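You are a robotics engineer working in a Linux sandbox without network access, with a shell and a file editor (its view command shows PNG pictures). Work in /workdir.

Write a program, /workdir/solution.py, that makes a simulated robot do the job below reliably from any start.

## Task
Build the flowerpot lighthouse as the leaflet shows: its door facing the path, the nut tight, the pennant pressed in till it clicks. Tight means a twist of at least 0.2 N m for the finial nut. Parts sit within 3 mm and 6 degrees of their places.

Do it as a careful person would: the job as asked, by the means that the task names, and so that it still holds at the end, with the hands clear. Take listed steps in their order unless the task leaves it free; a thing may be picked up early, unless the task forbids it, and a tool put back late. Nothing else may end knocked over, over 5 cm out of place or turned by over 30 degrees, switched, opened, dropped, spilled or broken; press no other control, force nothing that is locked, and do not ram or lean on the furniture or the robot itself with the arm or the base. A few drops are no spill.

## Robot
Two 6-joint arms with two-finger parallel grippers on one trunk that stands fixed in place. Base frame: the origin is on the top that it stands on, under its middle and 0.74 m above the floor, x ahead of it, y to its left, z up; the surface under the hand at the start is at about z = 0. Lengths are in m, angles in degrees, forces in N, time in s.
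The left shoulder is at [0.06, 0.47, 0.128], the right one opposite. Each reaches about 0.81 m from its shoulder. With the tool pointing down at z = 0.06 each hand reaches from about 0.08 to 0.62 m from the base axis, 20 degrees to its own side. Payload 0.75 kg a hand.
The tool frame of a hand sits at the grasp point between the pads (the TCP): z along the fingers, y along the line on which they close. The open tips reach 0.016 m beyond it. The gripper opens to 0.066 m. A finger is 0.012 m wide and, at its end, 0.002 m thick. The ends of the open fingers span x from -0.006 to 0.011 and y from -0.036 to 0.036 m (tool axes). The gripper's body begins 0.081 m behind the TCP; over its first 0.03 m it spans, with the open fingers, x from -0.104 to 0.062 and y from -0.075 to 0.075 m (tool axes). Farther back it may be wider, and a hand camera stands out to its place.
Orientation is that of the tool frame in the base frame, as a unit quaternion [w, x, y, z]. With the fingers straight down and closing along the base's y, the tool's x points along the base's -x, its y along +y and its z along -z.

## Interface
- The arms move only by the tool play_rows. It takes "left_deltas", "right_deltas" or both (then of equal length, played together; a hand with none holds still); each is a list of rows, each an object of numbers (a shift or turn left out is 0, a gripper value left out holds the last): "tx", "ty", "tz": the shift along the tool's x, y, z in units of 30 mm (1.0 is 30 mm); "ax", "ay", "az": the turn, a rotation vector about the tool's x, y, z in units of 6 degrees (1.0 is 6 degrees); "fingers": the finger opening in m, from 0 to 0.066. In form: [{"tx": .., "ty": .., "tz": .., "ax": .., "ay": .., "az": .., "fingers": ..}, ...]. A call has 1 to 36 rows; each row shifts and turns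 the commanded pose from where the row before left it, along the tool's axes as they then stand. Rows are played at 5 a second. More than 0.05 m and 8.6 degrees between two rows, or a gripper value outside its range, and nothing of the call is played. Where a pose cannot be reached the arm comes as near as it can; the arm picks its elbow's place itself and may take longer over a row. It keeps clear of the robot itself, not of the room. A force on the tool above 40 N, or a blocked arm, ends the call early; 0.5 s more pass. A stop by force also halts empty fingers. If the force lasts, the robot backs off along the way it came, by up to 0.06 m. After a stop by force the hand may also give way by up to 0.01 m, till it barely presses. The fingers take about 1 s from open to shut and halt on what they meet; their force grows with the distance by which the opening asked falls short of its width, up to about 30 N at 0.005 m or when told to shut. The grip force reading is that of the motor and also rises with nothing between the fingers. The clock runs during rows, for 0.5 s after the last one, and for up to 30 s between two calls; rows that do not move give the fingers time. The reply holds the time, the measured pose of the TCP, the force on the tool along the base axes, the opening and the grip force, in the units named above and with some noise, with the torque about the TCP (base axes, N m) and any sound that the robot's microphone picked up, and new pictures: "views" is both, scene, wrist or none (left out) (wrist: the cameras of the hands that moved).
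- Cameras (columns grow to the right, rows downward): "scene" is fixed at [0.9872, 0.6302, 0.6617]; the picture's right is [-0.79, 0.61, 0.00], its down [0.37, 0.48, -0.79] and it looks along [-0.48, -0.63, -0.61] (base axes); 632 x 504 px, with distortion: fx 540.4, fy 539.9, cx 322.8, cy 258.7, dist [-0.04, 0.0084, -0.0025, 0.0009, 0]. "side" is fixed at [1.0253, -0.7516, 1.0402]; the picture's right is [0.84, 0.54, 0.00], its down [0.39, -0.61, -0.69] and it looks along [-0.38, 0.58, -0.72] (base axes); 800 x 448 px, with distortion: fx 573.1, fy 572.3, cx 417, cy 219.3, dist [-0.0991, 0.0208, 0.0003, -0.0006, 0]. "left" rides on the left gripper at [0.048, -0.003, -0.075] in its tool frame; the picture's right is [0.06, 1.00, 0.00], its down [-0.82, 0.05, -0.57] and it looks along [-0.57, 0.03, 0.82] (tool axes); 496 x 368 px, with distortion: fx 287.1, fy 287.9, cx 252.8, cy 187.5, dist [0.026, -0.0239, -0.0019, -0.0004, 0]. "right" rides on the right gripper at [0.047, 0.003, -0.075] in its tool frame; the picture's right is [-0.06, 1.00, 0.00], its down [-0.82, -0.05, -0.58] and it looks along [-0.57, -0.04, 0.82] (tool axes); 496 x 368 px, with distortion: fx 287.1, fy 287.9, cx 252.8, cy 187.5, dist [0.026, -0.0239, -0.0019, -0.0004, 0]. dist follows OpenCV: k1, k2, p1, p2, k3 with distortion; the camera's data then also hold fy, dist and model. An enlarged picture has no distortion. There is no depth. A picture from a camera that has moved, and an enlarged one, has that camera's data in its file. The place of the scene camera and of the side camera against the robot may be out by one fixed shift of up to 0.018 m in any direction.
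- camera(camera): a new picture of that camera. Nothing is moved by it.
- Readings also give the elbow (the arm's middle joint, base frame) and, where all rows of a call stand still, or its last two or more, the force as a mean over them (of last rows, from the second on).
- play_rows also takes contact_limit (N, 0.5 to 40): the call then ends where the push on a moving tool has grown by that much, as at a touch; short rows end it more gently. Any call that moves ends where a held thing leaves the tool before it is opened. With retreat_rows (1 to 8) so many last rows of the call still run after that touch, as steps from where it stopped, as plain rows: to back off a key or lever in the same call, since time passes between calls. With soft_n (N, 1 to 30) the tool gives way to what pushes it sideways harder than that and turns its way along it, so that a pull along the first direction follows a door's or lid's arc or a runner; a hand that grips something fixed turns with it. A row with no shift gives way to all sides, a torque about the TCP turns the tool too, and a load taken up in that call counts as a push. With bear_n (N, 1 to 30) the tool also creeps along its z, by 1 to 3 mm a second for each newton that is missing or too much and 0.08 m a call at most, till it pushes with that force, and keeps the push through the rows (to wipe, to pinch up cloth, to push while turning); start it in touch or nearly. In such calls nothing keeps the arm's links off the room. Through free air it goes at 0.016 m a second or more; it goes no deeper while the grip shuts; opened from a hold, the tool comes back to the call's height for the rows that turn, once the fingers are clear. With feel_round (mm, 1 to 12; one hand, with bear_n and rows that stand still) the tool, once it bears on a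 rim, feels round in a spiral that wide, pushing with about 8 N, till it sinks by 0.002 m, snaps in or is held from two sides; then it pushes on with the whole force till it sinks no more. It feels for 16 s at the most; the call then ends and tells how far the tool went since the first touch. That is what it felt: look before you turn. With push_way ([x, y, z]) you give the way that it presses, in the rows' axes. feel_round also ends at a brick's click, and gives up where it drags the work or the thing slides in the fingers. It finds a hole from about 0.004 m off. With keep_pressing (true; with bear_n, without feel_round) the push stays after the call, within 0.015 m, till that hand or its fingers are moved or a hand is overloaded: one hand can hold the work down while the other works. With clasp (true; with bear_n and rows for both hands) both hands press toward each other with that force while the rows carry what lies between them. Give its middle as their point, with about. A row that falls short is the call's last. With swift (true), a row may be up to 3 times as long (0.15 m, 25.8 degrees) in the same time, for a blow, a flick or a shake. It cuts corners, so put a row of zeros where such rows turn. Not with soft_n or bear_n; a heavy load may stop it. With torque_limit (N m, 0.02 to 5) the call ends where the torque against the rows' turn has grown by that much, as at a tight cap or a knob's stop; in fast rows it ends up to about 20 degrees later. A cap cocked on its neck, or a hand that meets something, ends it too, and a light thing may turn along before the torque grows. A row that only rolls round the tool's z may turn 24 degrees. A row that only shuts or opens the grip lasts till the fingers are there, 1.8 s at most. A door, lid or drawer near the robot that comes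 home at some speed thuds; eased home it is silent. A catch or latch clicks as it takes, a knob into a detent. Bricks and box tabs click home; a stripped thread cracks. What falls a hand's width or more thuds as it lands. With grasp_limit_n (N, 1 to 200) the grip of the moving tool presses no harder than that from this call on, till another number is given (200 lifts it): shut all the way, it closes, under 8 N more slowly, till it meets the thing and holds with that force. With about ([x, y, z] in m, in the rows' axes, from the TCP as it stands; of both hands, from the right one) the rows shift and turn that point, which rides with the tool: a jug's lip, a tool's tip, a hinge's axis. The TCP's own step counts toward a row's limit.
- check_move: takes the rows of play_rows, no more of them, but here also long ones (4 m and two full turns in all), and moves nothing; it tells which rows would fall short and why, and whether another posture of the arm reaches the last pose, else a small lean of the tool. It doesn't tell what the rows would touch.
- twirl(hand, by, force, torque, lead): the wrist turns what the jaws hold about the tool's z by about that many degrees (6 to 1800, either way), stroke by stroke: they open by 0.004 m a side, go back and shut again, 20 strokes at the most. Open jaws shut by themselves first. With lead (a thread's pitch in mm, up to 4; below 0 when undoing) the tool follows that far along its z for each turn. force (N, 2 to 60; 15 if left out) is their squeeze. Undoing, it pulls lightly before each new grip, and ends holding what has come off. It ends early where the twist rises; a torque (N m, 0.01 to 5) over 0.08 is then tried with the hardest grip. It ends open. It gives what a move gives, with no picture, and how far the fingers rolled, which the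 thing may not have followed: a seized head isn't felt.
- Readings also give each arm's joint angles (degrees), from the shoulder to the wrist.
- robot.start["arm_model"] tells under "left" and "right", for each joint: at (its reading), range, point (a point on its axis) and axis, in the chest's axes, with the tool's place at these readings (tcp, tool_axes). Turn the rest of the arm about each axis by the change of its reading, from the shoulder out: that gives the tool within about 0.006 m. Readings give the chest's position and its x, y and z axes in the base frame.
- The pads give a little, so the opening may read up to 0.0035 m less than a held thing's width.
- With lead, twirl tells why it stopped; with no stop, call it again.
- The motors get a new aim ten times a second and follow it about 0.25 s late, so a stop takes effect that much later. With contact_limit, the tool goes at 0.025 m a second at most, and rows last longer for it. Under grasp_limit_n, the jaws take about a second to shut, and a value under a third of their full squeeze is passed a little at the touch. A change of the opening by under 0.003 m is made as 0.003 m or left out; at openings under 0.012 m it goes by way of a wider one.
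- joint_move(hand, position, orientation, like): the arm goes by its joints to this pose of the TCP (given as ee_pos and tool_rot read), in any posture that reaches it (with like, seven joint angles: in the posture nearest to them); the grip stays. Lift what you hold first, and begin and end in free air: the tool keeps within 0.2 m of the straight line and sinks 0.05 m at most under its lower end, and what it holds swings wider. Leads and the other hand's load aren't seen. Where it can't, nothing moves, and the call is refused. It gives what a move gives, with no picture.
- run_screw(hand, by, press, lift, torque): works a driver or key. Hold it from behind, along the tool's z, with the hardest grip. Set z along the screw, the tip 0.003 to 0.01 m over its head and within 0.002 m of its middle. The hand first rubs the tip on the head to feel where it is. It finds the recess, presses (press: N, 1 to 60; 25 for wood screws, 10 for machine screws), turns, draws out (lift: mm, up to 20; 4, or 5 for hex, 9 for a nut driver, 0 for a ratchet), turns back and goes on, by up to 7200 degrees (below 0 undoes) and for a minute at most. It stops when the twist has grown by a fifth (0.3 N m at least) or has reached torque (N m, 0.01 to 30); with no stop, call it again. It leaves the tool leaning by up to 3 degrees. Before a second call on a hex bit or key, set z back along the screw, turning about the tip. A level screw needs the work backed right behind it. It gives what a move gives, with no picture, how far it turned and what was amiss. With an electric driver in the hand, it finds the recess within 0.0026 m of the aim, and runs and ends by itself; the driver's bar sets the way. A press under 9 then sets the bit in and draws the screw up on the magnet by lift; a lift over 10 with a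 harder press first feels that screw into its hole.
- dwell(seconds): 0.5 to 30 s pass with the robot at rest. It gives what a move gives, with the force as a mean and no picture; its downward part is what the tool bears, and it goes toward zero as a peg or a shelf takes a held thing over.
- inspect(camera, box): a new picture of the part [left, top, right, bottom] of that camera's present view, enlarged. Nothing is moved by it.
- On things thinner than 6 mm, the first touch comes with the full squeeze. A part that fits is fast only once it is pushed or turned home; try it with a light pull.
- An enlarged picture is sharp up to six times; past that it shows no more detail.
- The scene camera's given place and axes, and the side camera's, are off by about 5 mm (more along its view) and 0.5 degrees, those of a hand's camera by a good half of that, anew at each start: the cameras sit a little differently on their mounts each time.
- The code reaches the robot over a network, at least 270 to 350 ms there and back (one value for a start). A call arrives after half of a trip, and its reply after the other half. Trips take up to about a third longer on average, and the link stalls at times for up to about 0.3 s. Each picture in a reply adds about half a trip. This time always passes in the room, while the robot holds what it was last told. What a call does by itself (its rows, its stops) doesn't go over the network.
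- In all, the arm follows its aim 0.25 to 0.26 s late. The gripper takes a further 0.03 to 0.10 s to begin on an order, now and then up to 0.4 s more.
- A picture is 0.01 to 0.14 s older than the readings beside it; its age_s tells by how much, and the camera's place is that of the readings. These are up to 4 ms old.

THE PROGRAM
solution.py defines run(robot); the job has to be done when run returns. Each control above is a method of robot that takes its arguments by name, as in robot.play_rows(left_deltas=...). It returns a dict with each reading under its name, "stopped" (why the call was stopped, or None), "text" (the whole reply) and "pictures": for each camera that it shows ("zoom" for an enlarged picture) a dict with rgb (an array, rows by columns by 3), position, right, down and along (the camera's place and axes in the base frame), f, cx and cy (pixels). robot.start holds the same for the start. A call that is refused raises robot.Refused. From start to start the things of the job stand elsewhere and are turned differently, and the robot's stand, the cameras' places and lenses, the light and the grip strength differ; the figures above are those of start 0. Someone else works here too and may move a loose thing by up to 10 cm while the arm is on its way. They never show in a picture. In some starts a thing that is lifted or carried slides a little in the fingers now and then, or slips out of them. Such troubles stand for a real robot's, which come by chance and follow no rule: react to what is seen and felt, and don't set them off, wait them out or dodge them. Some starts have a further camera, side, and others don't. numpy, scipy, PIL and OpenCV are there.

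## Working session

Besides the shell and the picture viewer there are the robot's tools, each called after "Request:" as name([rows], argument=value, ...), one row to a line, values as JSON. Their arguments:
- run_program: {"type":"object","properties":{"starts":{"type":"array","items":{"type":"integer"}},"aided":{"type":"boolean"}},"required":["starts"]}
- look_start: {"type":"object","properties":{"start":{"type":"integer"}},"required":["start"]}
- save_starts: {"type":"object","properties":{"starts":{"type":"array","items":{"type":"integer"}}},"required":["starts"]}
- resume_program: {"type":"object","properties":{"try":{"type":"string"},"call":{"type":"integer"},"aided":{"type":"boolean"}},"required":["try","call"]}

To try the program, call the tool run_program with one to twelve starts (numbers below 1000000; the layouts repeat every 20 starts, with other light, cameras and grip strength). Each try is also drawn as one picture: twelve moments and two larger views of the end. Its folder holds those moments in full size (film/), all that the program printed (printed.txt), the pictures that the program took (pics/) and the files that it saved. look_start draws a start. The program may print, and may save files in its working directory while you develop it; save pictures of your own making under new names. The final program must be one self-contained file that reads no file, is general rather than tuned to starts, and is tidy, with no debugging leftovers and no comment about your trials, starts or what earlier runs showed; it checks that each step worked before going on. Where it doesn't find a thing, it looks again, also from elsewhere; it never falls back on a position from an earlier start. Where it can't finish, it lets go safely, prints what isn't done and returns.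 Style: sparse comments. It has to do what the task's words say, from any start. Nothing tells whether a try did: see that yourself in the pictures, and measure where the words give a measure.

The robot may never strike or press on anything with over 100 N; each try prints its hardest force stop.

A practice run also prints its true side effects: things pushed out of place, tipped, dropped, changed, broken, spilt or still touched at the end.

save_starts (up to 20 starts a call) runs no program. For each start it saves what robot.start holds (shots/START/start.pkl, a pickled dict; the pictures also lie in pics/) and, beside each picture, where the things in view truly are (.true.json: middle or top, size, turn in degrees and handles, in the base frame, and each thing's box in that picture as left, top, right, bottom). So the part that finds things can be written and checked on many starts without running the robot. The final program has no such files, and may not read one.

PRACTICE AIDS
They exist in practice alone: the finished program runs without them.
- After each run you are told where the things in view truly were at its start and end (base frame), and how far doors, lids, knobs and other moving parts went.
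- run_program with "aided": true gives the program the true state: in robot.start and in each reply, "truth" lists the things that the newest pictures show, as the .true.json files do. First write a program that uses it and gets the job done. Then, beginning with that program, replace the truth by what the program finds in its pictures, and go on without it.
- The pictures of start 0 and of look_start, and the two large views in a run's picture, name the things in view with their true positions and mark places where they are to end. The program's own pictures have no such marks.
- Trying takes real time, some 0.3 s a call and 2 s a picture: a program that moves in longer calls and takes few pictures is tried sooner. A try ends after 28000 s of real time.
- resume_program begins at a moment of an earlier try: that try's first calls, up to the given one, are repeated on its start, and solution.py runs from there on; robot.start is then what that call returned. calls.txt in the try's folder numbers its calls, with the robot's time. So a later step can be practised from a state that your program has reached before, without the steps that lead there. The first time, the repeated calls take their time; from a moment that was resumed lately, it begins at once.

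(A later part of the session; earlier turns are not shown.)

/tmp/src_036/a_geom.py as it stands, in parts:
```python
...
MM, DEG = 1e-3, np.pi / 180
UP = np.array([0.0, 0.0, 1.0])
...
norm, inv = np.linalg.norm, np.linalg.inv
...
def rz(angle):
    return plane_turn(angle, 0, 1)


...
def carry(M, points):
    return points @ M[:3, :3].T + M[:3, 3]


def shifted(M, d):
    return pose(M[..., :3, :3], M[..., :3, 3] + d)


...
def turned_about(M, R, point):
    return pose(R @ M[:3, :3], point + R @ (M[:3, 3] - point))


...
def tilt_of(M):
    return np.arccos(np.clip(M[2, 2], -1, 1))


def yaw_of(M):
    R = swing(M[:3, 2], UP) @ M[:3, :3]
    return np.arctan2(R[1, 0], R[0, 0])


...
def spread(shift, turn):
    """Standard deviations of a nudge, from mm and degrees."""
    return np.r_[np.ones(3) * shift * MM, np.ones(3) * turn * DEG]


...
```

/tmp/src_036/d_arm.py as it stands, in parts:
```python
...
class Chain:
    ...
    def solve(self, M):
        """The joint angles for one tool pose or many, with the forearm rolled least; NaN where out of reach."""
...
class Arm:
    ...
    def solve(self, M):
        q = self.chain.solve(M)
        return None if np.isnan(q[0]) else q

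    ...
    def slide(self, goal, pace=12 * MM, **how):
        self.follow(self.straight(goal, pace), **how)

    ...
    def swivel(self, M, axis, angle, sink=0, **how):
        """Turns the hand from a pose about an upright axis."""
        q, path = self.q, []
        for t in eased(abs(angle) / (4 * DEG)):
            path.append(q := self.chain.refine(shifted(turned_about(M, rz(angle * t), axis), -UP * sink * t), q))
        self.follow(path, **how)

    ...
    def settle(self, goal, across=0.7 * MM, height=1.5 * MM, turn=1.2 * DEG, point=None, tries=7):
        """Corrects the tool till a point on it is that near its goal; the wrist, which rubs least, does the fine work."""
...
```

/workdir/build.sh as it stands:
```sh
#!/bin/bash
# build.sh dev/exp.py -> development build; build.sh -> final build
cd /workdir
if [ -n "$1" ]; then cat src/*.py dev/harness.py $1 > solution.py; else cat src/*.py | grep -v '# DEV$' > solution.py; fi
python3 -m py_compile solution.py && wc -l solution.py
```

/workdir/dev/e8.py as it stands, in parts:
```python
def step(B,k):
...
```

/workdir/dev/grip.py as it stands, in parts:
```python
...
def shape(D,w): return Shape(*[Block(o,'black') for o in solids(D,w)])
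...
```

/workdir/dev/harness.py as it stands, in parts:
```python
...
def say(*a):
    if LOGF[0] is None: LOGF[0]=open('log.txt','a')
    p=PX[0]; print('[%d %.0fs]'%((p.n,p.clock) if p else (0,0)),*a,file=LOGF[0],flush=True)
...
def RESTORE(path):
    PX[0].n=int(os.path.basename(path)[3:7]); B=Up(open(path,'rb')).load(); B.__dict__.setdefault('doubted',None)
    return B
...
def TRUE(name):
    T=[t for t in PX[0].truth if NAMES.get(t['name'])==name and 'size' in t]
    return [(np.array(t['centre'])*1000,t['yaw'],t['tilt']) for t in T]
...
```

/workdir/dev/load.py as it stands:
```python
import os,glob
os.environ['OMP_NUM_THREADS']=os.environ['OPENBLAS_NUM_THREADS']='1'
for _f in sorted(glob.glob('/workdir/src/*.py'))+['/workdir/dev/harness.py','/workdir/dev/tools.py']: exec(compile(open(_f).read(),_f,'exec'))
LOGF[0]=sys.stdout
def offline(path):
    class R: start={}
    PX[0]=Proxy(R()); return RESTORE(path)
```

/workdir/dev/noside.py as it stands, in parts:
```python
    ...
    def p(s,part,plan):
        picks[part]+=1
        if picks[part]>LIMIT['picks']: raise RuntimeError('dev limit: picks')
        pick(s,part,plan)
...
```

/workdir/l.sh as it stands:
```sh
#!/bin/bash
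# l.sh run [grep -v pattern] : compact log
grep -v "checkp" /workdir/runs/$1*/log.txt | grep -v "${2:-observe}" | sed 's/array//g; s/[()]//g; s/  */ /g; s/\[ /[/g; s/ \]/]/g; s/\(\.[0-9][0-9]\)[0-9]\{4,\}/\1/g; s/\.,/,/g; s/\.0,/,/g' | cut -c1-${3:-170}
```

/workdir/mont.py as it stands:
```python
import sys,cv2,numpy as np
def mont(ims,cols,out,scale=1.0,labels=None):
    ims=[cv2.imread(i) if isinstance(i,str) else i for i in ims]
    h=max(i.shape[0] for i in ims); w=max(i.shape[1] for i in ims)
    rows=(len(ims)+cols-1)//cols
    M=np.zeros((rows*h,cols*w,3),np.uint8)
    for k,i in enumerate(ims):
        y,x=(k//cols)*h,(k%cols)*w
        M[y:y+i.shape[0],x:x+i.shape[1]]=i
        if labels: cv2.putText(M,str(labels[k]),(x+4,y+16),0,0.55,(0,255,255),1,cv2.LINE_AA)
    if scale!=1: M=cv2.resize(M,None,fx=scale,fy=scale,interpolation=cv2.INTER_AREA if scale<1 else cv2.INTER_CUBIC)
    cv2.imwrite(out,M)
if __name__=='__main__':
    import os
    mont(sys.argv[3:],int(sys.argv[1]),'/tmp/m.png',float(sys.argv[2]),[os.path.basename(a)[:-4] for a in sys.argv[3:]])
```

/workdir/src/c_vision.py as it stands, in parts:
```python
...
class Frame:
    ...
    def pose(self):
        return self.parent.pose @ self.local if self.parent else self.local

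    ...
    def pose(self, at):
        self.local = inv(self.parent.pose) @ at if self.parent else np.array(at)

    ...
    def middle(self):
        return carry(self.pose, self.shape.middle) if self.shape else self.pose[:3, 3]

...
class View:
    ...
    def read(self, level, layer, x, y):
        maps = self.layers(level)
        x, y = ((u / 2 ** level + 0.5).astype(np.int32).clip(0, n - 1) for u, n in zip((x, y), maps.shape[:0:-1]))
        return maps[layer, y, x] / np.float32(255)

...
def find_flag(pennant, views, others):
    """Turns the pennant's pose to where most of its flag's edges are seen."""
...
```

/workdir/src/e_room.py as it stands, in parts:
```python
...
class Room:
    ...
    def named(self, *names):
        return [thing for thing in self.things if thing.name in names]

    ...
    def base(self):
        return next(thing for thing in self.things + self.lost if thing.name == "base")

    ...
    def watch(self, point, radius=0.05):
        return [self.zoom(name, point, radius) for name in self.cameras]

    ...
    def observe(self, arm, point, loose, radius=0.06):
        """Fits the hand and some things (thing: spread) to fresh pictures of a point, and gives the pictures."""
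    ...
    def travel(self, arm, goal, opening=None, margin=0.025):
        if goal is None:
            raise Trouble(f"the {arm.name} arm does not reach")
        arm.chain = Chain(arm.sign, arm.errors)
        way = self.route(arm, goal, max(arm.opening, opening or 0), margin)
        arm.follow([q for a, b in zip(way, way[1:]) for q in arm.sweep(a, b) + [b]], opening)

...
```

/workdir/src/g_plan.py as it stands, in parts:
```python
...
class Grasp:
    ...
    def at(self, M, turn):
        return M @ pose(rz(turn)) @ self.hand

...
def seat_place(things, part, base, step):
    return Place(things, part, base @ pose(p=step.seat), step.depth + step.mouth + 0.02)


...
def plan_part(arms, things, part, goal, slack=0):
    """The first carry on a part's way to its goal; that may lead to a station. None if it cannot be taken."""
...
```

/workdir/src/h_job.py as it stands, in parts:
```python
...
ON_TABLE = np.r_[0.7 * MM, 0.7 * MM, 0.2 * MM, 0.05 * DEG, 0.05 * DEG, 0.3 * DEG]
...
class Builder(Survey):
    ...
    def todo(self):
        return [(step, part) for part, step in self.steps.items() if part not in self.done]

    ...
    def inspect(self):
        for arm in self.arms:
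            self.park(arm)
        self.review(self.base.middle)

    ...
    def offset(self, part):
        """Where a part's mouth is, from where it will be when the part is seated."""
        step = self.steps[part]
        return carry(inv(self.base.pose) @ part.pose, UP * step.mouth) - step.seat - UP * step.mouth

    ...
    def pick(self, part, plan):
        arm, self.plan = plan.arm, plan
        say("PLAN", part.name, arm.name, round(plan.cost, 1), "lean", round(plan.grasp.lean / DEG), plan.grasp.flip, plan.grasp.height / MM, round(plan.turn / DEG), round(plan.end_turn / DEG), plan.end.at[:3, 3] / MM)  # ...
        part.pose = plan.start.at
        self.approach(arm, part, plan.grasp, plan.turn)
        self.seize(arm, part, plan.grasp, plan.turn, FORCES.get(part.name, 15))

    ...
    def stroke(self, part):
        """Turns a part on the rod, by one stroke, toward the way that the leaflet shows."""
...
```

```bash
cd /workdir; python3 - <<'E'
exec(open('/workdir/dev/load.py').read())
np.set_printoptions(precision=4)
for s in (115,103):
    for f in sorted(glob.glob(f'/workdir/runs/039_start{s}/ck_*'))[::4]:
        B=offline(f)
        print(s,f[-16:],[(t.middle,round(tilt_of(t.pose)/DEG,1)) for t in B.things+B.lost if t.name in('spacer','board')])
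E
grep -h "search\|find spacer" runs/039_start115/log.txt | cut -c1-110 | tail -14
python3 - <<'E'
import cv2,glob,numpy as np
ims=[cv2.imread(sorted(glob.glob(f'/workdir/runs/039_start{s}/dbg/*survey0*'))[0]) for s in (115,117)]
cv2.imwrite('/tmp/m.png',np.vstack([cv2.resize(i,(1200,int(1200*i.shape[0]/i.shape[1])),interpolation=cv2.INTER_AREA) for i in ims]))
E
```

```text
115 045_surveyed.pkl [(array([0.5033, 0.1747, 0.0036]), 0.0), (array([0.5033, 0.1747, 0.0036]), 0.0), (array([ 0.5913, -0.3873,  0.019 ]), 0.0), (array([ 0.434 , -0.3658,  0.019 ]), 0.0)]
115 _0264_spacer.pkl [(array([0.5033, 0.1747, 0.0036]), 0.0), (array([0.5033, 0.1747, 0.0036]), 0.0), (array([ 0.3893, -0.0663,  0.1035]), 0.3), (array([ 0.434 , -0.3658,  0.019 ]), 0.0)]
103 050_surveyed.pkl [(array([0.4923, 0.1714, 0.0037]), 0.1), (array([0.4923, 0.1714, 0.0037]), 0.1), (array([ 0.6164, -0.5158,  0.0107]), 89.6), (array([ 0.5953, -0.309 ,  0.0191]), 0.0)]
103 _0295_spacer.pkl [(array([0.4923, 0.1714, 0.0037]), 0.1), (array([0.4923, 0.1714, 0.0037]), 0.1), (array([ 0.4187, -0.0376,  0.1032]), 0.2), (array([ 0.5932, -0.3054,  0.019 ]), 0.0)]
[9 0s]    search tree [0.74, 0.73, 0.62, 0.56, 0.38, 0.37, 0.37, 0.33]
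[9 0s]    search bead [0.69, 0.68, 0.67, 0.67, 0.66, 0.66, 0.47, 0.44]
[9 0s]    search nut [0.56, 0.56, 0.55, 0.54, 0.53, 0.51, 0.51, 0.48]
[9 0s]    search pennant [0.72, 0.71, 0.68, 0.6, 0.55, 0.51, 0.45, 0.41]
[9 0s]    search spacer [0.67, 0.67, 0.66, 0.65, 0.65, 0.65, 0.64, 0.64]
[9 0s]    search spacer [0.67, 0.65, 0.65, 0.64, 0.64, 0.64, 0.57, 0.44]
[9 0s]    search tube [0.67, 0.54, 0.53, 0.53, 0.52, 0.52, 0.44, 0.43]
[45 112s]    search large [0.8, 0.78, 0.78, 0.76]
[45 112s]    search medium [0.8, 0.79, 0.79, 0.78, 0.35, 0.26]
[45 112s]    search small [0.78, 0.77, 0.77, 0.77]
[45 112s]    search bead [0.67, 0.67, 0.67, 0.67, 0.56, 0.55, 0.45]
[45 112s]    search pennant [0.69, 0.69, 0.69, 0.54, 0.4, 0.37, 0.37, 0.36]
[45 112s]    search spacer [0.59, 0.58, 0.58, 0.57, 0.54, 0.5, 0.26, 0.13]
[45 112s]    search spacer []
```

View /tmp/m.png

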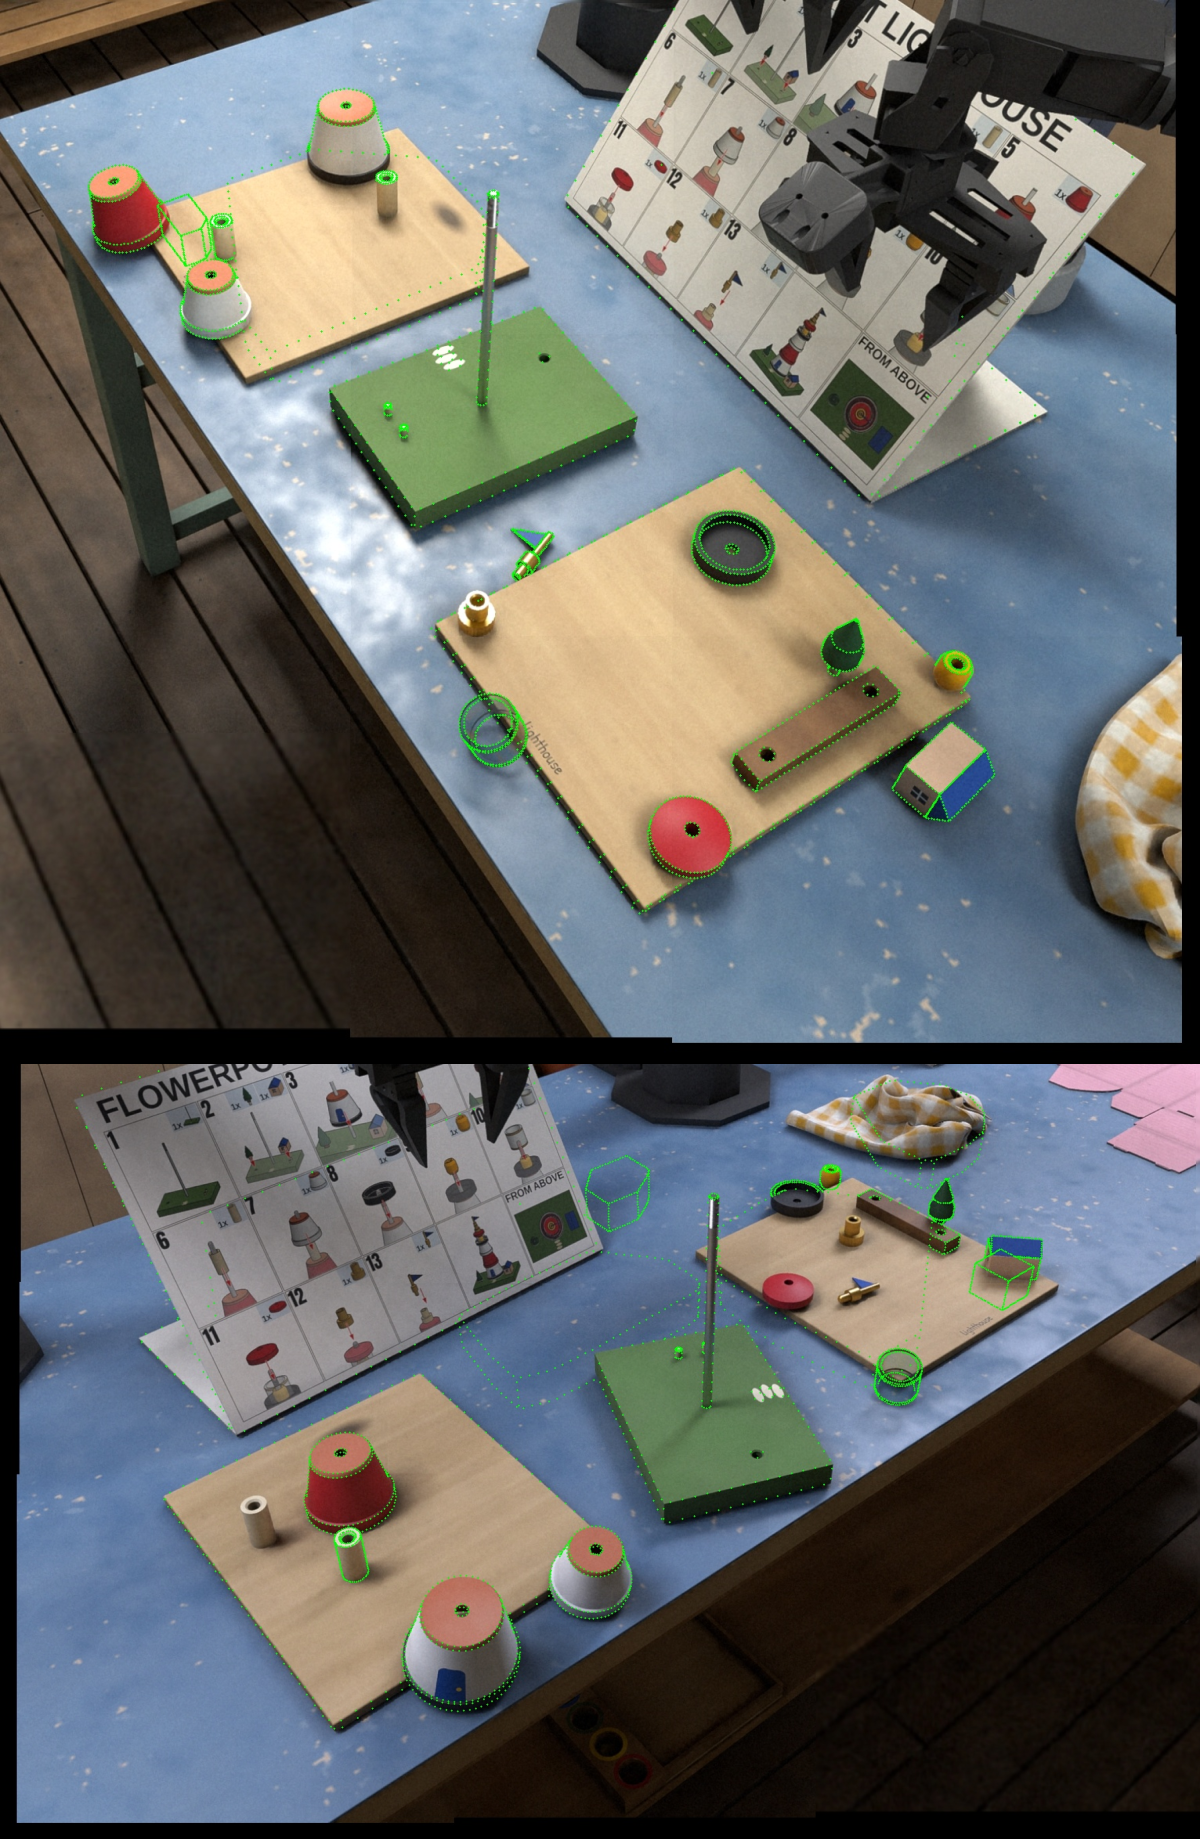

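```bash
cd /workdir; python3 - <<'E'
exec(open('/workdir/dev/load.py').read())
for f in sorted(glob.glob('/workdir/runs/03[679]_*/ck_*surveyed*')):
    B=offline(f)
    print(f.split('/')[-2],[tuple((t.middle[:2]*100).round().astype(int)) for t in B.named('board')],[(*(t.middle[:2]*100).round().astype(int),round(t.shape.size*100)) for t in B.named('clutter')],[t.name for t in B.lost])
E
ls dev; sed -n 1,40p dev/mock.py | cut -c1-220
```

```text
036_start0 [(50, -31), (50, 27)] [(31, 55, 12)] []
036_start11 [(48, -39), (49, 17)] [(31, 44, 13)] []
036_start12 [(56, 18), (55, -36)] [(37, 47, 10)] []
036_start13 [(50, 16), (49, -40)] [(29, 42, 4), (36, 49, 5), (55, 65, 7)] []
036_start14 [(51, 19), (50, -32)] [(29, 51, 7), (37, 52, 5), (55, 67, 6)] []
036_start16 [(49, 25), (50, -27)] [(31, 55, 13)] []
036_start19 [(55, 16), (56, -37)] [(36, 47, 9), (58, 64, 7)] []
036_start3 [(50, 17), (50, -37)] [(33, 47, 10), (55, 66, 6)] []
036_start5 [(50, -28), (50, 27)] [(31, 58, 10)] []
036_start9 [(50, 17), (51, -37)] [(31, 46, 13)] []
037_start1 [(50, 27), (50, -30)] [(32, 56, 11)] []
037_start10 [(51, 27), (50, -28)] [(33, 57, 11)] []
037_start15 [(50, 17), (50, -35)] [(31, 47, 12), (54, 64, 10)] []
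037_start17 [(50, -23), (50, 34)] [(26, 54, 4), (31, 64, 9)] []
037_start18 [(50, 27), (49, -27)] [(32, 56, 13)] []
037_start2 [(56, -27), (54, 27)] [(34, 57, 4)] []
037_start4 [(50, 18), (50, -39)] [(33, 47, 10), (29, 52, 3), (56, 65, 7)] []
037_start6 [(50, 30), (49, -27)] [(31, 58, 10)] []
037_start7 [(49, 18), (51, -37)] [(31, 47, 12), (38, 43, 4), (56, 64, 9)] []
037_start8 [(51, 18), (51, -36)] [(29, 47, 5), (55, 65, 7)] []
039_start100 [(51, -31), (50, 27)] [(32, 54, 14)] []
039_start103 [(49, 17), (49, 17)] [(32, 44, 14), (37, 68, 3), (50, -35, 17), (52, 64, 10)] []
039_start105 [(51, 27), (51, 27)] [(35, 53, 4), (50, -26, 17)] []
039_start109 [(50, -37), (50, 17)] [] []
039_start112 [(56, 18), (54, -36)] [(37, 45, 14), (59, 64, 7)] ['pennant']
039_start113 [(49, -39), (49, 17)] [(31, 44, 14), (54, 64, 6)] []
039_start115 [(50, 17), (50, 17)] [(51, -33, 17), (62, -42, 3)] ['nut']
039_start116 [(49, 26), (50, -27)] [(25, 13, 4)] []
039_start117 [(50, -23), (50, -23)] [(24, 21, 6), (35, 59, 12), (40, 4, 13), (50, 29, 18), (61, 40, 3)] ['spacer']
039_start119 [(55, 17), (56, -37)] [(37, 44, 14), (59, 65, 7)] ['tree']
colours.py
data.py
dims.json
dims0.py
dry.py
e1.py
e10.py
e11.py
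e2.py
e3.py
e4.py
e5.py
e6.py
e7.py
e8.py
e9.py
errfit.py
fitdims.py
full.py
gather.py
grip.py
grip2.py
harness.py
kin0.py
load.py
mc.py
mkref.py
mock.py
noside.py
rec.py
replay.py
rnd.py
steps.py
sub.py
tools.py
top.py
tsurvey.py
txt.py
why.py
why2.py
wrist.pkl
wristcal.py
__name__='x'; exec(open('/workdir/dev/dry.py').read())
os.makedirs('/tmp/mock',exist_ok=True); os.chdir('/tmp/mock')
class Mock:
    class Refused(Exception): pass
    def __init__(s,start): s.start=start; s.rep=dict(start,text=""); s.B=None; s.cmd={}; s.m={}; s.t=0
    def out(s,arm,q):
        s.cmd[arm.name]=q; m=s.m.get(arm.name,q)+SAG*arm.nominal.weight(q)-arm.push@arm.nominal.jacobian(q)[:3]/STIFFNESS
        s.rep.update({arm.name+'_joint angles':np.insert(m/DEG,2,0),arm.name+'_ee_pos':arm.nominal.tool(m)[:3,3],arm.name+'_ft_force':-arm.push,'stopped':None,'clock':s.t,'heard':'snap' if arm.push[2]<-14 else ''}); retu
    def play_rows(s,**k):
        arm=s.B.arms['right_deltas' in k]; q=s.cmd.get(arm.name,arm.aim); M=arm.nominal.tool(q); rows=k[arm.name+'_deltas']; s.t+=0.9+0.2*len(rows)
        for r in rows:
            d=np.array([r[x] for x in('tx','ty','tz','ax','ay','az')])
            if norm(d[:3])>0.05/0.03 or norm(d[3:])>8.6/6: raise s.Refused(str(d))
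            M=M@pose(rot(d[3:]*6*DEG),d[:3]*0.03); q=arm.nominal.refine(M,q,4); s.m[arm.name]=np.clip(s.m.get(arm.name,q),q-SLACK,q+SLACK)
            if 'fingers' in r:
                f=r['fingers']; tip=carry(arm.hand.pose,np.array([[0.0034,0,0.012]]))
                if f==0 and (near:=[t for t in s.B.named('base',*PARTS) if t.distance(tip)[0]<0.006 or t is s.B.todo[0][1] and norm(t.middle-tip)<0.035]):
                    g=s.B.plan.grasp; f=0.0232 if g.name=='nut' else g.span(s.B.plan.turn)
                s.rep[arm.name+'_opening']=f
        nut=s.B.named('nut')[0]
        if nut.parent is s.B.base and 0.02<s.rep[arm.name+'_opening']<0.027 and len(rows)>5 and 'nut'==s.B.todo[0][1].name:
            if s.B.offset(nut)[2]>0: nut.local=shifted(nut.local,-UP*0.0003)
            else: s.rep[arm.name+'_opening']+=0.0007
        return s.out(arm,q)
    def joint_move(s,hand,position,orientation,like):
        arm=s.B.arms[hand=='right']; return s.out(arm,arm.nominal.refine(pose(Rotation.from_quat(np.roll(orientation,-1)).as_matrix(),position),np.delete(like,2)*DEG,6))
def mock_observe(self,arm,point,loose,radius=0):
    p=arm.held
    if p and p.name in('nut','pennant') and norm(self.offset(p)[:2])<0.003 and self.offset(p)[2]<0.0067: p.pose=shifted(p.pose,UP*(0.0067-self.offset(p)[2]))
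    return [type('V',(),{'frozen':lambda s:s})()]
Builder.observe=mock_observe; Builder.review=lambda *a:None; Builder.watch=lambda *a:[]
calls=[0]
def find_door(pot,views,others): calls[0]+=1; return calls[0]!=3
JOINTS=CHECK=lambda *a:None
for s in map(int,sys.argv[1:]):
    M=Mock(pickle.load(open(f'/workdir/shots/{s}/start.pkl','rb'))); PX[0]=Proxy(M); B=M.B=Builder(PX[0]); calls[0]=0
    def survey(): 
        B.things=layout(s).things
        for a in B.arms: B.park(a)
    B.survey=survey; LOGF[0]=open(f'log{s}.txt','w'); t0=time.process_time()
```

```bash
cd /workdir; ./l.sh 039_start100 zzz 150 | tail -22 | grep -v "push\|!!"; f=$(ls runs/039_start100/dbg/*.jpg | tail -8 | head -2); python3 mont.py 2 0.85 runs/039_start113/dbg/0170_*.jpg runs/039_start113/dbg/0194_*.jpg $f; python3 - <<'E'
import json
for s in (113,100,105,109,112,116,119):
    d=json.load(open(f'/workdir/runs/039_start{s}/pics/000_scene.json')); print(s,d['position'])
E
```

```text
[817 1830s] observe1 left {'base': 0.67} moved [-1.1 1. -2. 0.2 0.4 0.2]
[817 1830s] DONE nut [-0. 0. -1.] 0.0 0.0
[819 1830s] PLAN pennant left 1.2 lean 90 0 17.0 272 80 [448.7 -2.3 236.5]
[823 1844s] observe1 left {'pennant': 0.73} moved [-0. -0.2 -1.5 0.5 -0.2 0.6]
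[825 1850s] at grasp [-0.3 -0.1 0.6 -0.1 0. 0.1] [-0.5 0.2 -0.3]
[826 1852s] shut 11.5 13.0 [2.3 -0.7 3.5] 32.6
[830 1862s] observe1 left {'pennant': 0.67, 'base': 0.72} moved [-1. 1.2 -2.1 -0.2 0.5 0.4]
[830 1862s] seen [1.2 -7.4 22.3] 0.20 [0. -1.6 -0.8]
[837 1873s] observe1 left {'pennant': 0.68, 'base': 0.65} moved [0.4 -0.7 0.7 -0.3 -0. 0.1]
[837 1873s] seen [0.1 0.3 5.5] 0.33 [-1.2 -0.1 -0.6]
[840 1879s] observe1 left {'pennant': 0.71, 'base': 0.64} moved [0.3 0.5 -0.4 0.3 -0.1 -0.]
[840 1879s] seen [-0.5 -0.2 -3.7] 1.15 [0.1 0.4 0.7]
[845 1892s] seat [-0.3 -0.6 -1.2] [-1.9 0.8 0.9]
[850 1898s] observe1 left {'pennant': 0.71, 'base': 0.64} moved [0.3 -0.3 0.1 -0.2 -0.2 -0.2]
[850 1898s] left at [-0.2 -1.1 -1.7] 0.29
[851 1898s] flag 0 167.88
[851 1898s] DONE pennant [-0.2 -1.1 -1.7] 0.26 167.88
113 [1.1695, -0.5077, 0.8067]
100 [0.8709, -0.4464, 0.8795]
105 [1.0081, 0.3751, 0.9276]
109 [0.77, 0.5791, 0.738]
112 [1.0168, -0.7472, 0.7365]
116 [1.0488, 0.5473, 0.7461]
119 [0.9449, -0.5504, 0.8997]
```

View /tmp/m.png

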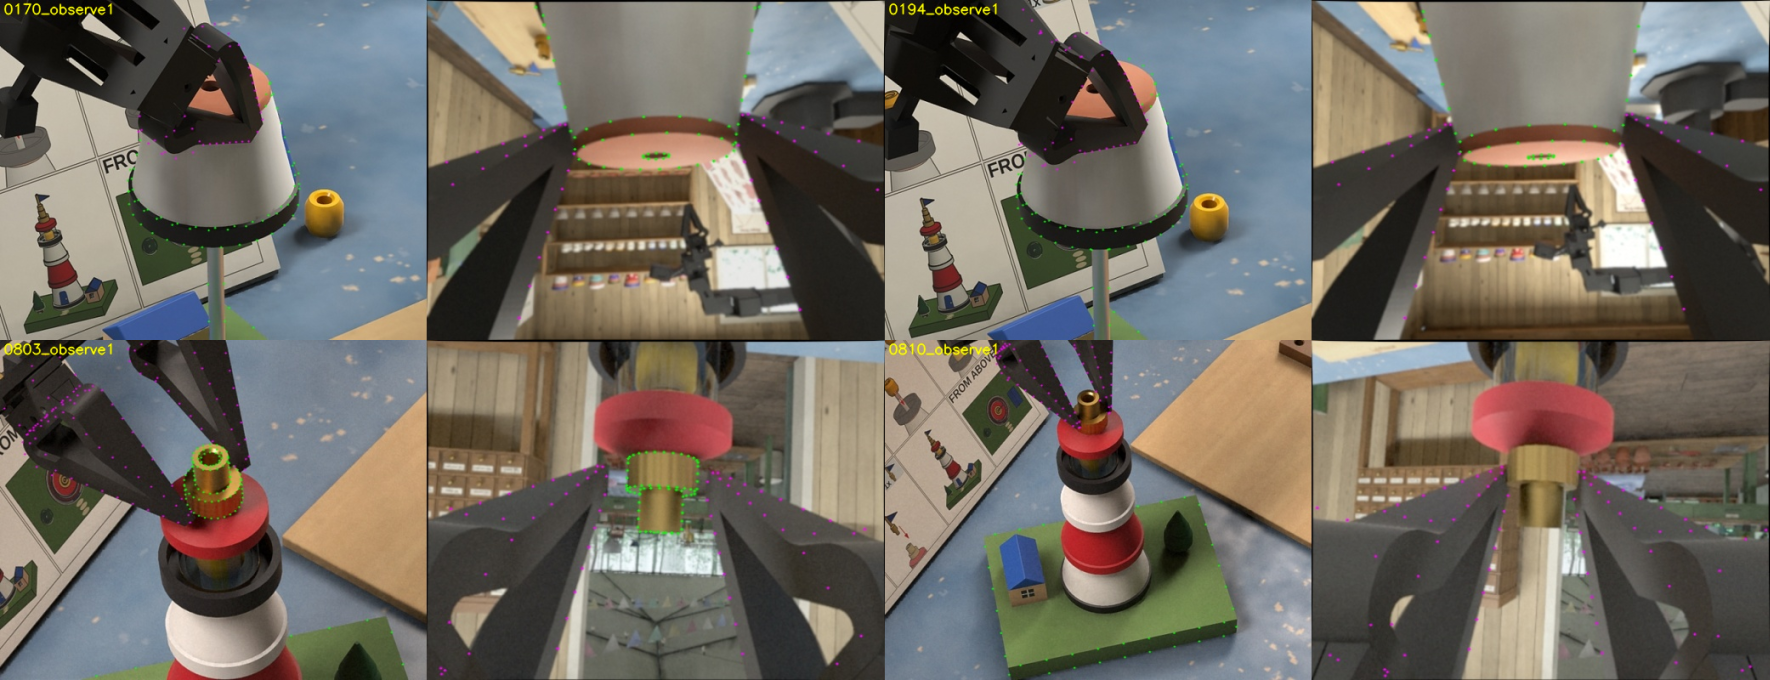

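```bash
cd /workdir; ./l.sh 039_start100 zzz 150 | tail -14 | grep "push\|!!"; for r in runs/036_* runs/037_* runs/039_*; do grep -q "DONE pennant" $r/log.txt && echo ${r#runs/} $(awk '/PLAN pennant/{p=1} p&&/ seat /{s=1} p&&!s&&/push/{l=$0} END{print l}' $r/log.txt | sed 's/  */ /g' | cut -d' ' -f4-) "| snap at" $(grep -A1 "snap" $r/log.txt | grep push | tail -1| sed 's/  */ /g' | cut -d' ' -f4-); done | sed 's/\[ /[/g; s/ \]/]/g' | cut -c1-170
```

```text
[841 1884s] push 3 [-0.1 0.1 -0.3 -0.3 0.1 -0.1] [-3.7 4.3 7.1] 
[842 1886s] push 5 [-0.2 -0. -0.2 -0. -0.2 -0.2] [-3.2 2. 7.2] 
[843 1887s] push 7 [-0.2 0.1 -0.3 -0.4 0.2 0.1] [-2.4 2.4 8.9] 
[844 1889s] !! ['heard: snap'] None
[844 1889s] push 9 [-0.1 -0.3 -8.3 0.6 0.7 -0.1] [0.4 -0.1 8.7] snap
036_start0 13 [0.1 0.6 -7.2 0.3 0.5 -0.2] [0.8 0.1 12.] | snap at 13 [-0.5 0.3 -1. -0.2 0.2 -0.] [0. -0.5 15.7] snap
036_start12 11 [0.2 -0. -0.4 -0.1 -0.2 -0.] [1.6 -2.5 12.2] | snap at 17 [0.2 0.2 -1.4 0.2 0.1 0.2] [-0.1 -0.1 17.4] snap
036_start13 13 [0.1 -0.9 -6. 0.3 0.4 -0.1] [-0.6 2. 9.1] | snap at 17 [-0.2 0.3 -1.1 0.2 0.4 0.3] [3.2 -5.8 18.7] snap
036_start14 13 [-1.6 0.3 -8.2 0.7 0.2 0.1] [0.3 -1.8 11.7] | snap at 11 [-0.6 0.1 -1.7 -0. 0. -0.] [1.7 -4.1 12.] snap
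036_start16 11 [-0.5 0.2 -2. -0.1 -0.1 -0.] [-0.6 0. 10.9] | snap at 13 [-0.2 -0.4 -1. 0.1 0.1 -0.1] [2.4 4.9 15.] snap
036_start19 11 [0. 0.1 -0.2 -0.3 0.1 -0.2] [0.7 -1.1 10.1] | snap at 15 [-0.3 0.6 -1.1 0.1 0.1 -0.] [3.4 -3.4 17.] snap
036_start3 9 [-0.3 0.4 -0.5 -0.1 -0.2 0.1] [-0.3 0.6 10.] | snap at 13 [-0.3 0.1 -0.8 0.1 -0.3 -0.2] [3.8 -5.4 15.3] snap
036_start9 11 [-0.8 0.3 -0.9 -0.1 -0.1 0.3] [0.6 0.3 11.3] | snap at 11 [-0.5 -0.1 -1.2 -0.2 -0.1 -0.2] [-0.3 1.7 12.9] snap
037_start1 9 [0.1 -0.8 -1.2 -0.3 -0.2 -0.] [-1.2 0.1 9.4] | snap at 15 [-0.4 -0.6 -1.5 0.2 0.1 -0.5] [3.3 5. 17.4] snap
037_start10 9 [-0.4 0.3 -6.8 0.4 0.5 0.1] [1. -0.5 9.2] | snap at 11 [-1.1 0.7 -1.6 0.1 -0. -0.2] [3.3 -3.6 12.5] snap
037_start17 13 [-0.1 -0.5 -2.9 -0.1 0.1 0.3] [0.5 -1. 12.2] | snap at 9 [-0.3 -0.6 -1.1 -0. -0.1 -0.1] [1.7 1.3 12.9] snap
037_start18 13 [-0.1 0.3 -7.8 0.6 0.6 0.1] [0. 0.6 12.1] | snap at 9 [0.1 -0. -1.1 -0.2 0.2 0.1] [2.2 4.1 11.2] snap
037_start2 15 [-0.9 -0.2 -7.5 0.7 0.5 -0.1] [0. -1.1 14.3] | snap at 11 [-0.5 0.3 -1.1 -0. 0.2 0.] [4.2 4.7 15.] snap
037_start4 11 [-0.5 -0.3 -1.9 -0.1 0. -0.1] [0. 0.3 9.6] | snap at 15 [-0.5 -0.1 -1.3 -0. -0.2 -0.1] [3.5 -3.6 17.4] snap
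037_start6 9 [-0.2 -0.2 -0.4 -0.1 0. 0.1] [-0.2 -0.1 9.1] | snap at 9 [0.1 -0.1 -1.4 -0.1 0.1 0.1] [4.6 4.8 12.8] snap
037_start7 15 [-0.3 -0. -7.8 0.7 0. -0.5] [-0.5 0.6 13.8] | snap at 9 [-0.2 0.6 -1.1 0. -0.1 -0.1] [2.4 -3.7 9.8] snap
037_start8 9 [0.5 0.3 -0.8 -0.1 0.3 0.2] [0.4 0. 10.3] | snap at 9 [0.1 0.7 -1.1 -0.2 0.1 0.3] [2.8 -4.3 11.4] snap
039_start100 9 [-0.1 -0.3 -8.3 0.6 0.7 -0.1] [0.4 -0.1 8.7] snap | snap at 9 [-0.1 -0.3 -8.3 0.6 0.7 -0.1] [0.4 -0.1 8.7] snap
039_start105 13 [0.1 -0.1 -7.6 0.5 0.7 -0.1] [2.9 -2.8 13.4] | snap at 15 [-0.4 -0.9 -1.3 -0.2 -0.3 -0.] [1. 1.5 15.5] snap
039_start109 9 [-0.5 0.2 -0.5 -0.2 -0.5 -0.] [1.3 -4.1 9.1] | snap at 15 [-0.5 0.4 -1.4 0.1 0.1 -0.5] [1.4 -2.2 17.3] snap
039_start112 9 [0.5 -0.4 -0.8 0.1 -0.4 -0.4] [1.2 -3.1 10.3] | snap at 13 [-0.1 0.3 -1.5 0.1 0.1 0.2] [1.2 -3.7 14.7] snap
039_start116 9 [-0.6 0.3 -1.3 -0.2 0.1 -0.1] [0.5 -0.6 9.2] | snap at 13 [-0.4 -0.7 -1.5 -0.2 0. -0.1] [1.7 5.3 16.2] snap
039_start119 9 [-0.4 0.1 -0.2 -0.2 0. -0.5] [-0.4 -0.5 9.5] | snap at 15 [-0.3 0.7 -1. 0.1 -0.1 0.2] [4. -3.2 16.] snap
```

```bash
cd /workdir; ls runs/039_start100/ck* | tail -2; cat > dev/e12.py <<'E'
def dev_main(robot):
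    B=RESTORE('/workdir/runs/039_start100/ck_0851_pennant.pkl'); p=B.named('pennant')[0]
    for k in range(3):
        v=B.stroke(p); find_flag(p,v,B.things); B.watch(B.base.middle,0.14); say('AFTER',yaw_of(p.local)/DEG,TRUE('pennant'),TRUE('nut'),TRUE('base'),B.link.heard)
        if abs(yaw_of(p.local))<3.5*DEG: break
    B.inspect()
E
./build.sh dev/e12.py
```

```text
runs/039_start100/ck_0817_nut.pkl
runs/039_start100/ck_0851_pennant.pkl
2392 solution.py
```

Request:
resume_program(try="039_start100", call=851, aided=true)

```text
start 100: the program ran to its end; ended at 1979 s after 29 calls; force stops 0; side effects: none; picture: runs/040_start100/film.png
truly, at the start (base frame, m): lighthouse base middle [0.569, -0.017, 0.116], turned -70.0 degrees; large tower pot middle [0.428, -0.25, 0.04], turned 90.0 degrees; medium tower pot middle [0.531, -0.262, 0.036], turned 8.0 degrees; small tower pot middle [0.548, -0.362, 0.032], turned -71.0 degrees; wooden spacer middle [0.616, -0.378, 0.028], turned 159.0 degrees; wooden spacer middle [0.632, -0.295, 0.028], turned 141.0 degrees; gallery saucer middle [0.371, 0.213, 0.016], turned 2.0 degrees; lamp bead middle [0.32, 0.311, 0.011], turned -57.0 degrees; lantern tube middle [0.51, 0.137, 0.021], turned 67.0 degrees; lantern roof middle [0.441, 0.399, 0.015], turned 105.0 degrees; toy hut middle [0.624, 0.353, 0.029], turned 61.0 degrees; toy tree middle [0.559, 0.32, 0.04], turned 108.0 degrees; finial nut middle [0.655, 0.174, 0.017], turned -60.0 degrees; blue pennant middle [0.529, 0.393, 0.013], turned 47.0 degrees; leaflet middle [0.2, -0.083, 0.133], turned 98.0 degrees; ware board middle [0.503, -0.305, 0.005], turned 90.0 degrees
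truly, at the end (base frame, m): lighthouse base middle [0.454, 0.002, 0.116], turned -133.0 degrees; large tower pot middle [0.453, 0.001, 0.055], turned -134.0 degrees; medium tower pot middle [0.454, 0.002, 0.102], turned 108.0 degrees; small tower pot middle [0.453, 0.002, 0.149], turned 44.0 degrees; wooden spacer middle [0.454, 0.002, 0.105], turned -159.0 degrees; wooden spacer middle [0.454, 0.002, 0.148], turned 169.0 degrees; gallery saucer middle [0.453, 0.001, 0.179], turned 100.0 degrees; lamp bead middle [0.454, 0.001, 0.188], turned 4.0 degrees; lantern tube middle [0.452, 0.002, 0.193], turned 54.0 degrees; lantern roof middle [0.453, 0.001, 0.213], turned -57.0 degrees; toy hut middle [0.396, -0.042, 0.044], turned 47.0 degrees; toy tree middle [0.488, 0.065, 0.043], turned 82.0 degrees; finial nut middle [0.454, 0.002, 0.236], turned -72.0 degrees; blue pennant middle [0.463, 0.009, 0.262], turned 34.0 degrees; leaflet middle [0.2, -0.083, 0.133], turned 98.0 degrees; ware board middle [0.503, -0.305, 0.005], turned 90.0 degrees
~~~~~^^^^^^^^^^^^^^^^
  File "solution.py", line 1036, in swivel
    self.follow(path, **how)
    ~~~~~~~~~~~^^^^^^^^^^^^^
  File "solution.py", line 1009, in follow
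    self.play(aims + [aims[-1]] * 2 + [aims[-1] - 0.7 * SLACK * way], fingers, **limits)
    ~~~~~~~~~^^^^^^^^^^^^^^^^^^^^^^^^^^^^^^^^^^^^^^^^^^^^^^^^^^^^^^^^^^^^^^^^^^^^^^^^^^^
  File "solution.py", line 988, in play
    raise Trouble(f"the {self.name} arm stopped: {reply['stopped']}")
<run_path>.Trouble: the left arm stopped: stopped in row 30 (left hand): the held thing left the tool; the commanded pose is now the measured one

cpu 7.119399224
```

```bash
cd /workdir; for r in runs/036_* runs/037_* runs/039_*; do grep -q "DONE pennant" $r/log.txt && echo ${r#runs/} $(awk '/PLAN pennant/{p=1} p&&/ seen /{a=$0} p&&/push/&&!s{f=f" "$NF$(NF-1)} p&&/ seat /{s=1} p&&/left at/{print substr(a,index(a,"seen")), "|", substr($0,index($0,"left at")); exit}' $r/log.txt) $(grep "STROKE pennant" $r/log.txt | awk '{printf "%s ",$NF}'); done | sed 's/\[ /[/g; s/ \]/]/g; s/\(\.[0-9]\)[0-9]\{4,\}/\1/g' | cut -c1-170; ./l.sh 037_start7 | grep -A14 "PLAN pennant" | tail -11;  ./l.sh 036_start12 | grep -A12 "PLAN pennant" | tail -8
```

```text
036_start0 seen [-0.1 -0.8 -3.5] 0.9 [0.1 1. 1.8] | left at [-0.1 -0.2 0.2] 0.2
036_start12 seen [-0.4 -0.2 -10.3] 0.3 [-0.3 2. 0.7] | left at [0.1 0.6 0.5] 0.9 102.2
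036_start13 seen [1.1 -0.6 -3.8] 0.4 [-1.7 0.6 0.] | left at [0.6 -0.2 0.5] 0.5 110.0 29.8
036_start14 seen [-0.4 -1. -2.5] 0.2 [-0.6 0.3 1.6] | left at [0.5 -0.2 0.5] 0.5 52.9
036_start16 seen [-0. -0.1 -9.1] 0.4 [0.8 -0.2 1.] | left at [0. -0.1 0.8] 0.4 100.0 40.4
036_start19 seen [-0.2 0. -10.7] 0.2 [-0.1 0. 0.8] | left at [-0.1 0.7 0.6] 0.4 100.0 65.5
036_start3 seen [0. 0.1 -10.5] 0.4 [0. -0.8 0.8] | left at [0.1 0.4 0.6] 0.2 71.5
036_start9 seen [-0.3 0.2 -9.7] 0.4 [-0.2 1.1 0.2] | left at [0.3 -0.4 0.5] 0.1 110.0 25.1
037_start1 seen [-0.4 -0.2 -8.9] 0.9 [-0.8 -0.1 -0.2] | left at [-0. 0.6 0.5] 0.9 100.0 70.0 11.0
037_start10 seen [0.5 -0.2 -4.7] 2.0 [1.7 -1.1 -0.7] | left at [0.3 -0. 0.1] 0.5 110.0
037_start17 seen [0.1 0.1 -9.] 0.5 [0.3 0.3 0.4] | left at [0. 0.3 -0.3] 0.2 100.0 59.9 -25.3 -16.0
037_start18 seen [-0.2 0.8 -2.8] 1.1 [-0.6 0.4 2.3] | left at [-0.3 0.3 0.5] 0.7 110.0 30.1
037_start2 seen [0.2 -0.8 -3.4] 0.6 [-1.6 1.9 4.] | left at [-0.6 -0.8 0.3] 0.3
037_start4 seen [-0.2 -0.3 -8.8] 0.2 [-1.2 1. 0.1] | left at [0.1 -0. 0.8] 0.6 110.0 33.2
037_start6 seen [-0.3 -0.1 -10.3] 0.4 [-1. -0.1 0.] | left at [-0.3 -0.2 0.6] 0.4 53.5
037_start7 seen [-0.6 0.2 -2.9] 1.0 [-1.1 2.4 3.9] | left at [0. 0.5 0.7] 0.6 110.0 39.1
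037_start8 seen [0.1 0.3 -9.3] 0.0 [-0.5 0.4 -0.2] | left at [-0.5 -0.1 0.9] 0.6 110.0 29.5 -6.2
039_start100 seen [-0.5 -0.2 -3.7] 1.1 [0.1 0.4 0.7] | left at [-0.2 -1.1 -1.7] 0.2
039_start105 seen [0.4 0.1 -2.8] 0.9 [1.5 -2.7 3.5] | left at [0.6 0.3 0.8] 0.6 -100.0 -66.7
039_start109 seen [0.5 1.6 -9.6] 0.6 [0.8 0.8 0.] | left at [0.6 0.6 0.6] 0.4 110.0 22.2 72.4
039_start112 seen [0.5 0.2 -9.8] 0.8 [1.4 -1.7 -0.2] | left at [0.7 -0.1 1.2] 0.8 110.0 -18.6 30.0 3.4
039_start116 seen [-0.4 0.4 -8.9] 0.2 [-0.3 0.1 -0.4] | left at [0.4 0.5 1.2] 1.2 90.0 63.7
039_start119 seen [-0.3 -0.2 -9.8] 0.8 [-2. 2.3 0.] | left at [0.4 -0.5 0.7] 0.5 100.0 60.0
[859 1720s] seen [-0. 0.1 4.9] 0.54 [-1.1 1. -0.4]
[863 1726s] seen [-0.6 0.2 -2.9] 1.05 [-1.1 2.4 3.9]
[864 1731s] push 3 [-0.1 0.2 -0.2 -0. -0. 0.] [-1.7 2.7 4.5] 
[865 1733s] push 5 [-0.1 0.2 -0.3 -0.1 -0. 0.] [-2. 2.8 8.6] 
[866 1735s] push 7 [-0.1 0.3 -0.4 -0.1 -0.1 0.] [-1.7 1.4 8.3] 
[867 1737s] push 9 [-0.2 -0. -7.7 0.7 0.3 -0.1] [-0.4 0.2 8.1] 
[868 1739s] push 11 [-0.4 0. -7.7 0.8 0.2 -0.2] [-0.4 -0.8 9.9] 
[869 1741s] push 13 [-0.4 -0. -7.9 0.8 -0.1 -0.4] [0.3 -0.3 12.2] 
[870 1742s] push 15 [-0.3 -0. -7.8 0.7 0. -0.5] [-0.5 0.6 13.8] 
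[871 1746s] seat [0. 0.1 0.7] [0.2 1.3 0.3]
[877 1752s] left at [0. 0.5 0.7] 0.60
[893 1733s] seen [-0.4 -0.2 -10.3] 0.37 [-0.3 2. 0.7]
[894 1740s] push 3 [0.1 0.2 -0.2 -0.1 0. 0.1] [-0.3 0.8 2.7] 
[895 1741s] push 5 [0.1 0.1 -0.3 -0.2 -0. 0.1] [-0.4 0.8 5.] 
[896 1743s] push 7 [0.1 0.2 -0.4 -0.1 -0.1 0.1] [-0.4 1.5 6.6] 
[897 1745s] push 9 [0. 0.1 -0.5 -0.1 -0.1 0.1] [-0.1 -1.3 9.4] 
[898 1747s] push 11 [0.2 -0. -0.4 -0.1 -0.2 -0.] [1.6 -2.5 12.2] 
[899 1750s] seat [-0.3 -0.3 0.9] [-0.1 0.2 0.5]
[905 1756s] left at [0.1 0.6 0.5] 0.99
```

```bash
cd /workdir; ls runs/037_start7/ck* | tail -3; cat > dev/e13.py <<'E'
def dev_main(robot):
    B=RESTORE(sorted(glob.glob('/workdir/runs/037_start7/ck_*nut.pkl'))[-1]); step,p=B.todo[0]; base=B.base
    seat=seat_place(B.things,p,base.pose,step); plan=plan_part(B.arms,B.things,p,seat); arm=plan.arm
    B.pick(p,plan); arm.slide(shifted(arm.hand.pose,UP*0.05)); hand=plan.grasp.at(seat.at,plan.end_turn); arrival=inv(base.pose)@hand
    def raised(h,n=np.zeros(3)): return base.pose@pose(rz(yaw_of(arrival@p.local)),step.seat+UP*h+n)@inv(p.local)
    def look(s): B.observe(arm,carry(base.pose,step.seat+UP*0.02),{p:s,base:ON_TABLE})
    B.travel(arm,arm.solve(raised(0.03))); look(spread(1.5,3))
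    for k in range(16):
        n=rz(k*135*DEG)@[(0.8 if k<8 else 1.3)*MM,0,0]
        arm.slide(raised(step.depth+6*MM,n)); arm.settle(raised(step.depth+4*MM,n),0.5*MM,2*MM,1.2*DEG,p.pose[:3,3]); look(spread(.5,1))
        arm.settle(raised(step.depth+4*MM,n),0.5*MM,2*MM,1.2*DEG,p.pose[:3,3]); o=B.offset(p)/MM
        arm.slide(raised(step.depth-10*MM,n),4*MM,learn=0); zs=[B.offset(p)[2]/MM]; fs=[arm.force[2]]
        axis=p.pose[:3,3]; M=raised(0,n); at=0
        for a in (8,-8,8,0):
            if B.offset(p)[2]<4*MM: break
            arm.swivel(turned_about(M,rz(at*DEG),axis),axis,(a-at)*DEG,learn=0); at=a; zs.append(B.offset(p)[2]/MM); fs.append(arm.force[2])
        say('TRIAL',k,o,np.array(zs),np.array(fs),B.link.heard[-20:])
        arm.slide(shifted(arm.hand.pose,UP*0.014),4*MM)
E
./build.sh dev/e13.py
```

```text
runs/037_start7/ck_0836_nut.pkl
runs/037_start7/ck_0913_flag.pkl
runs/037_start7/ck_0936_pennant.pkl
2404 solution.py
```

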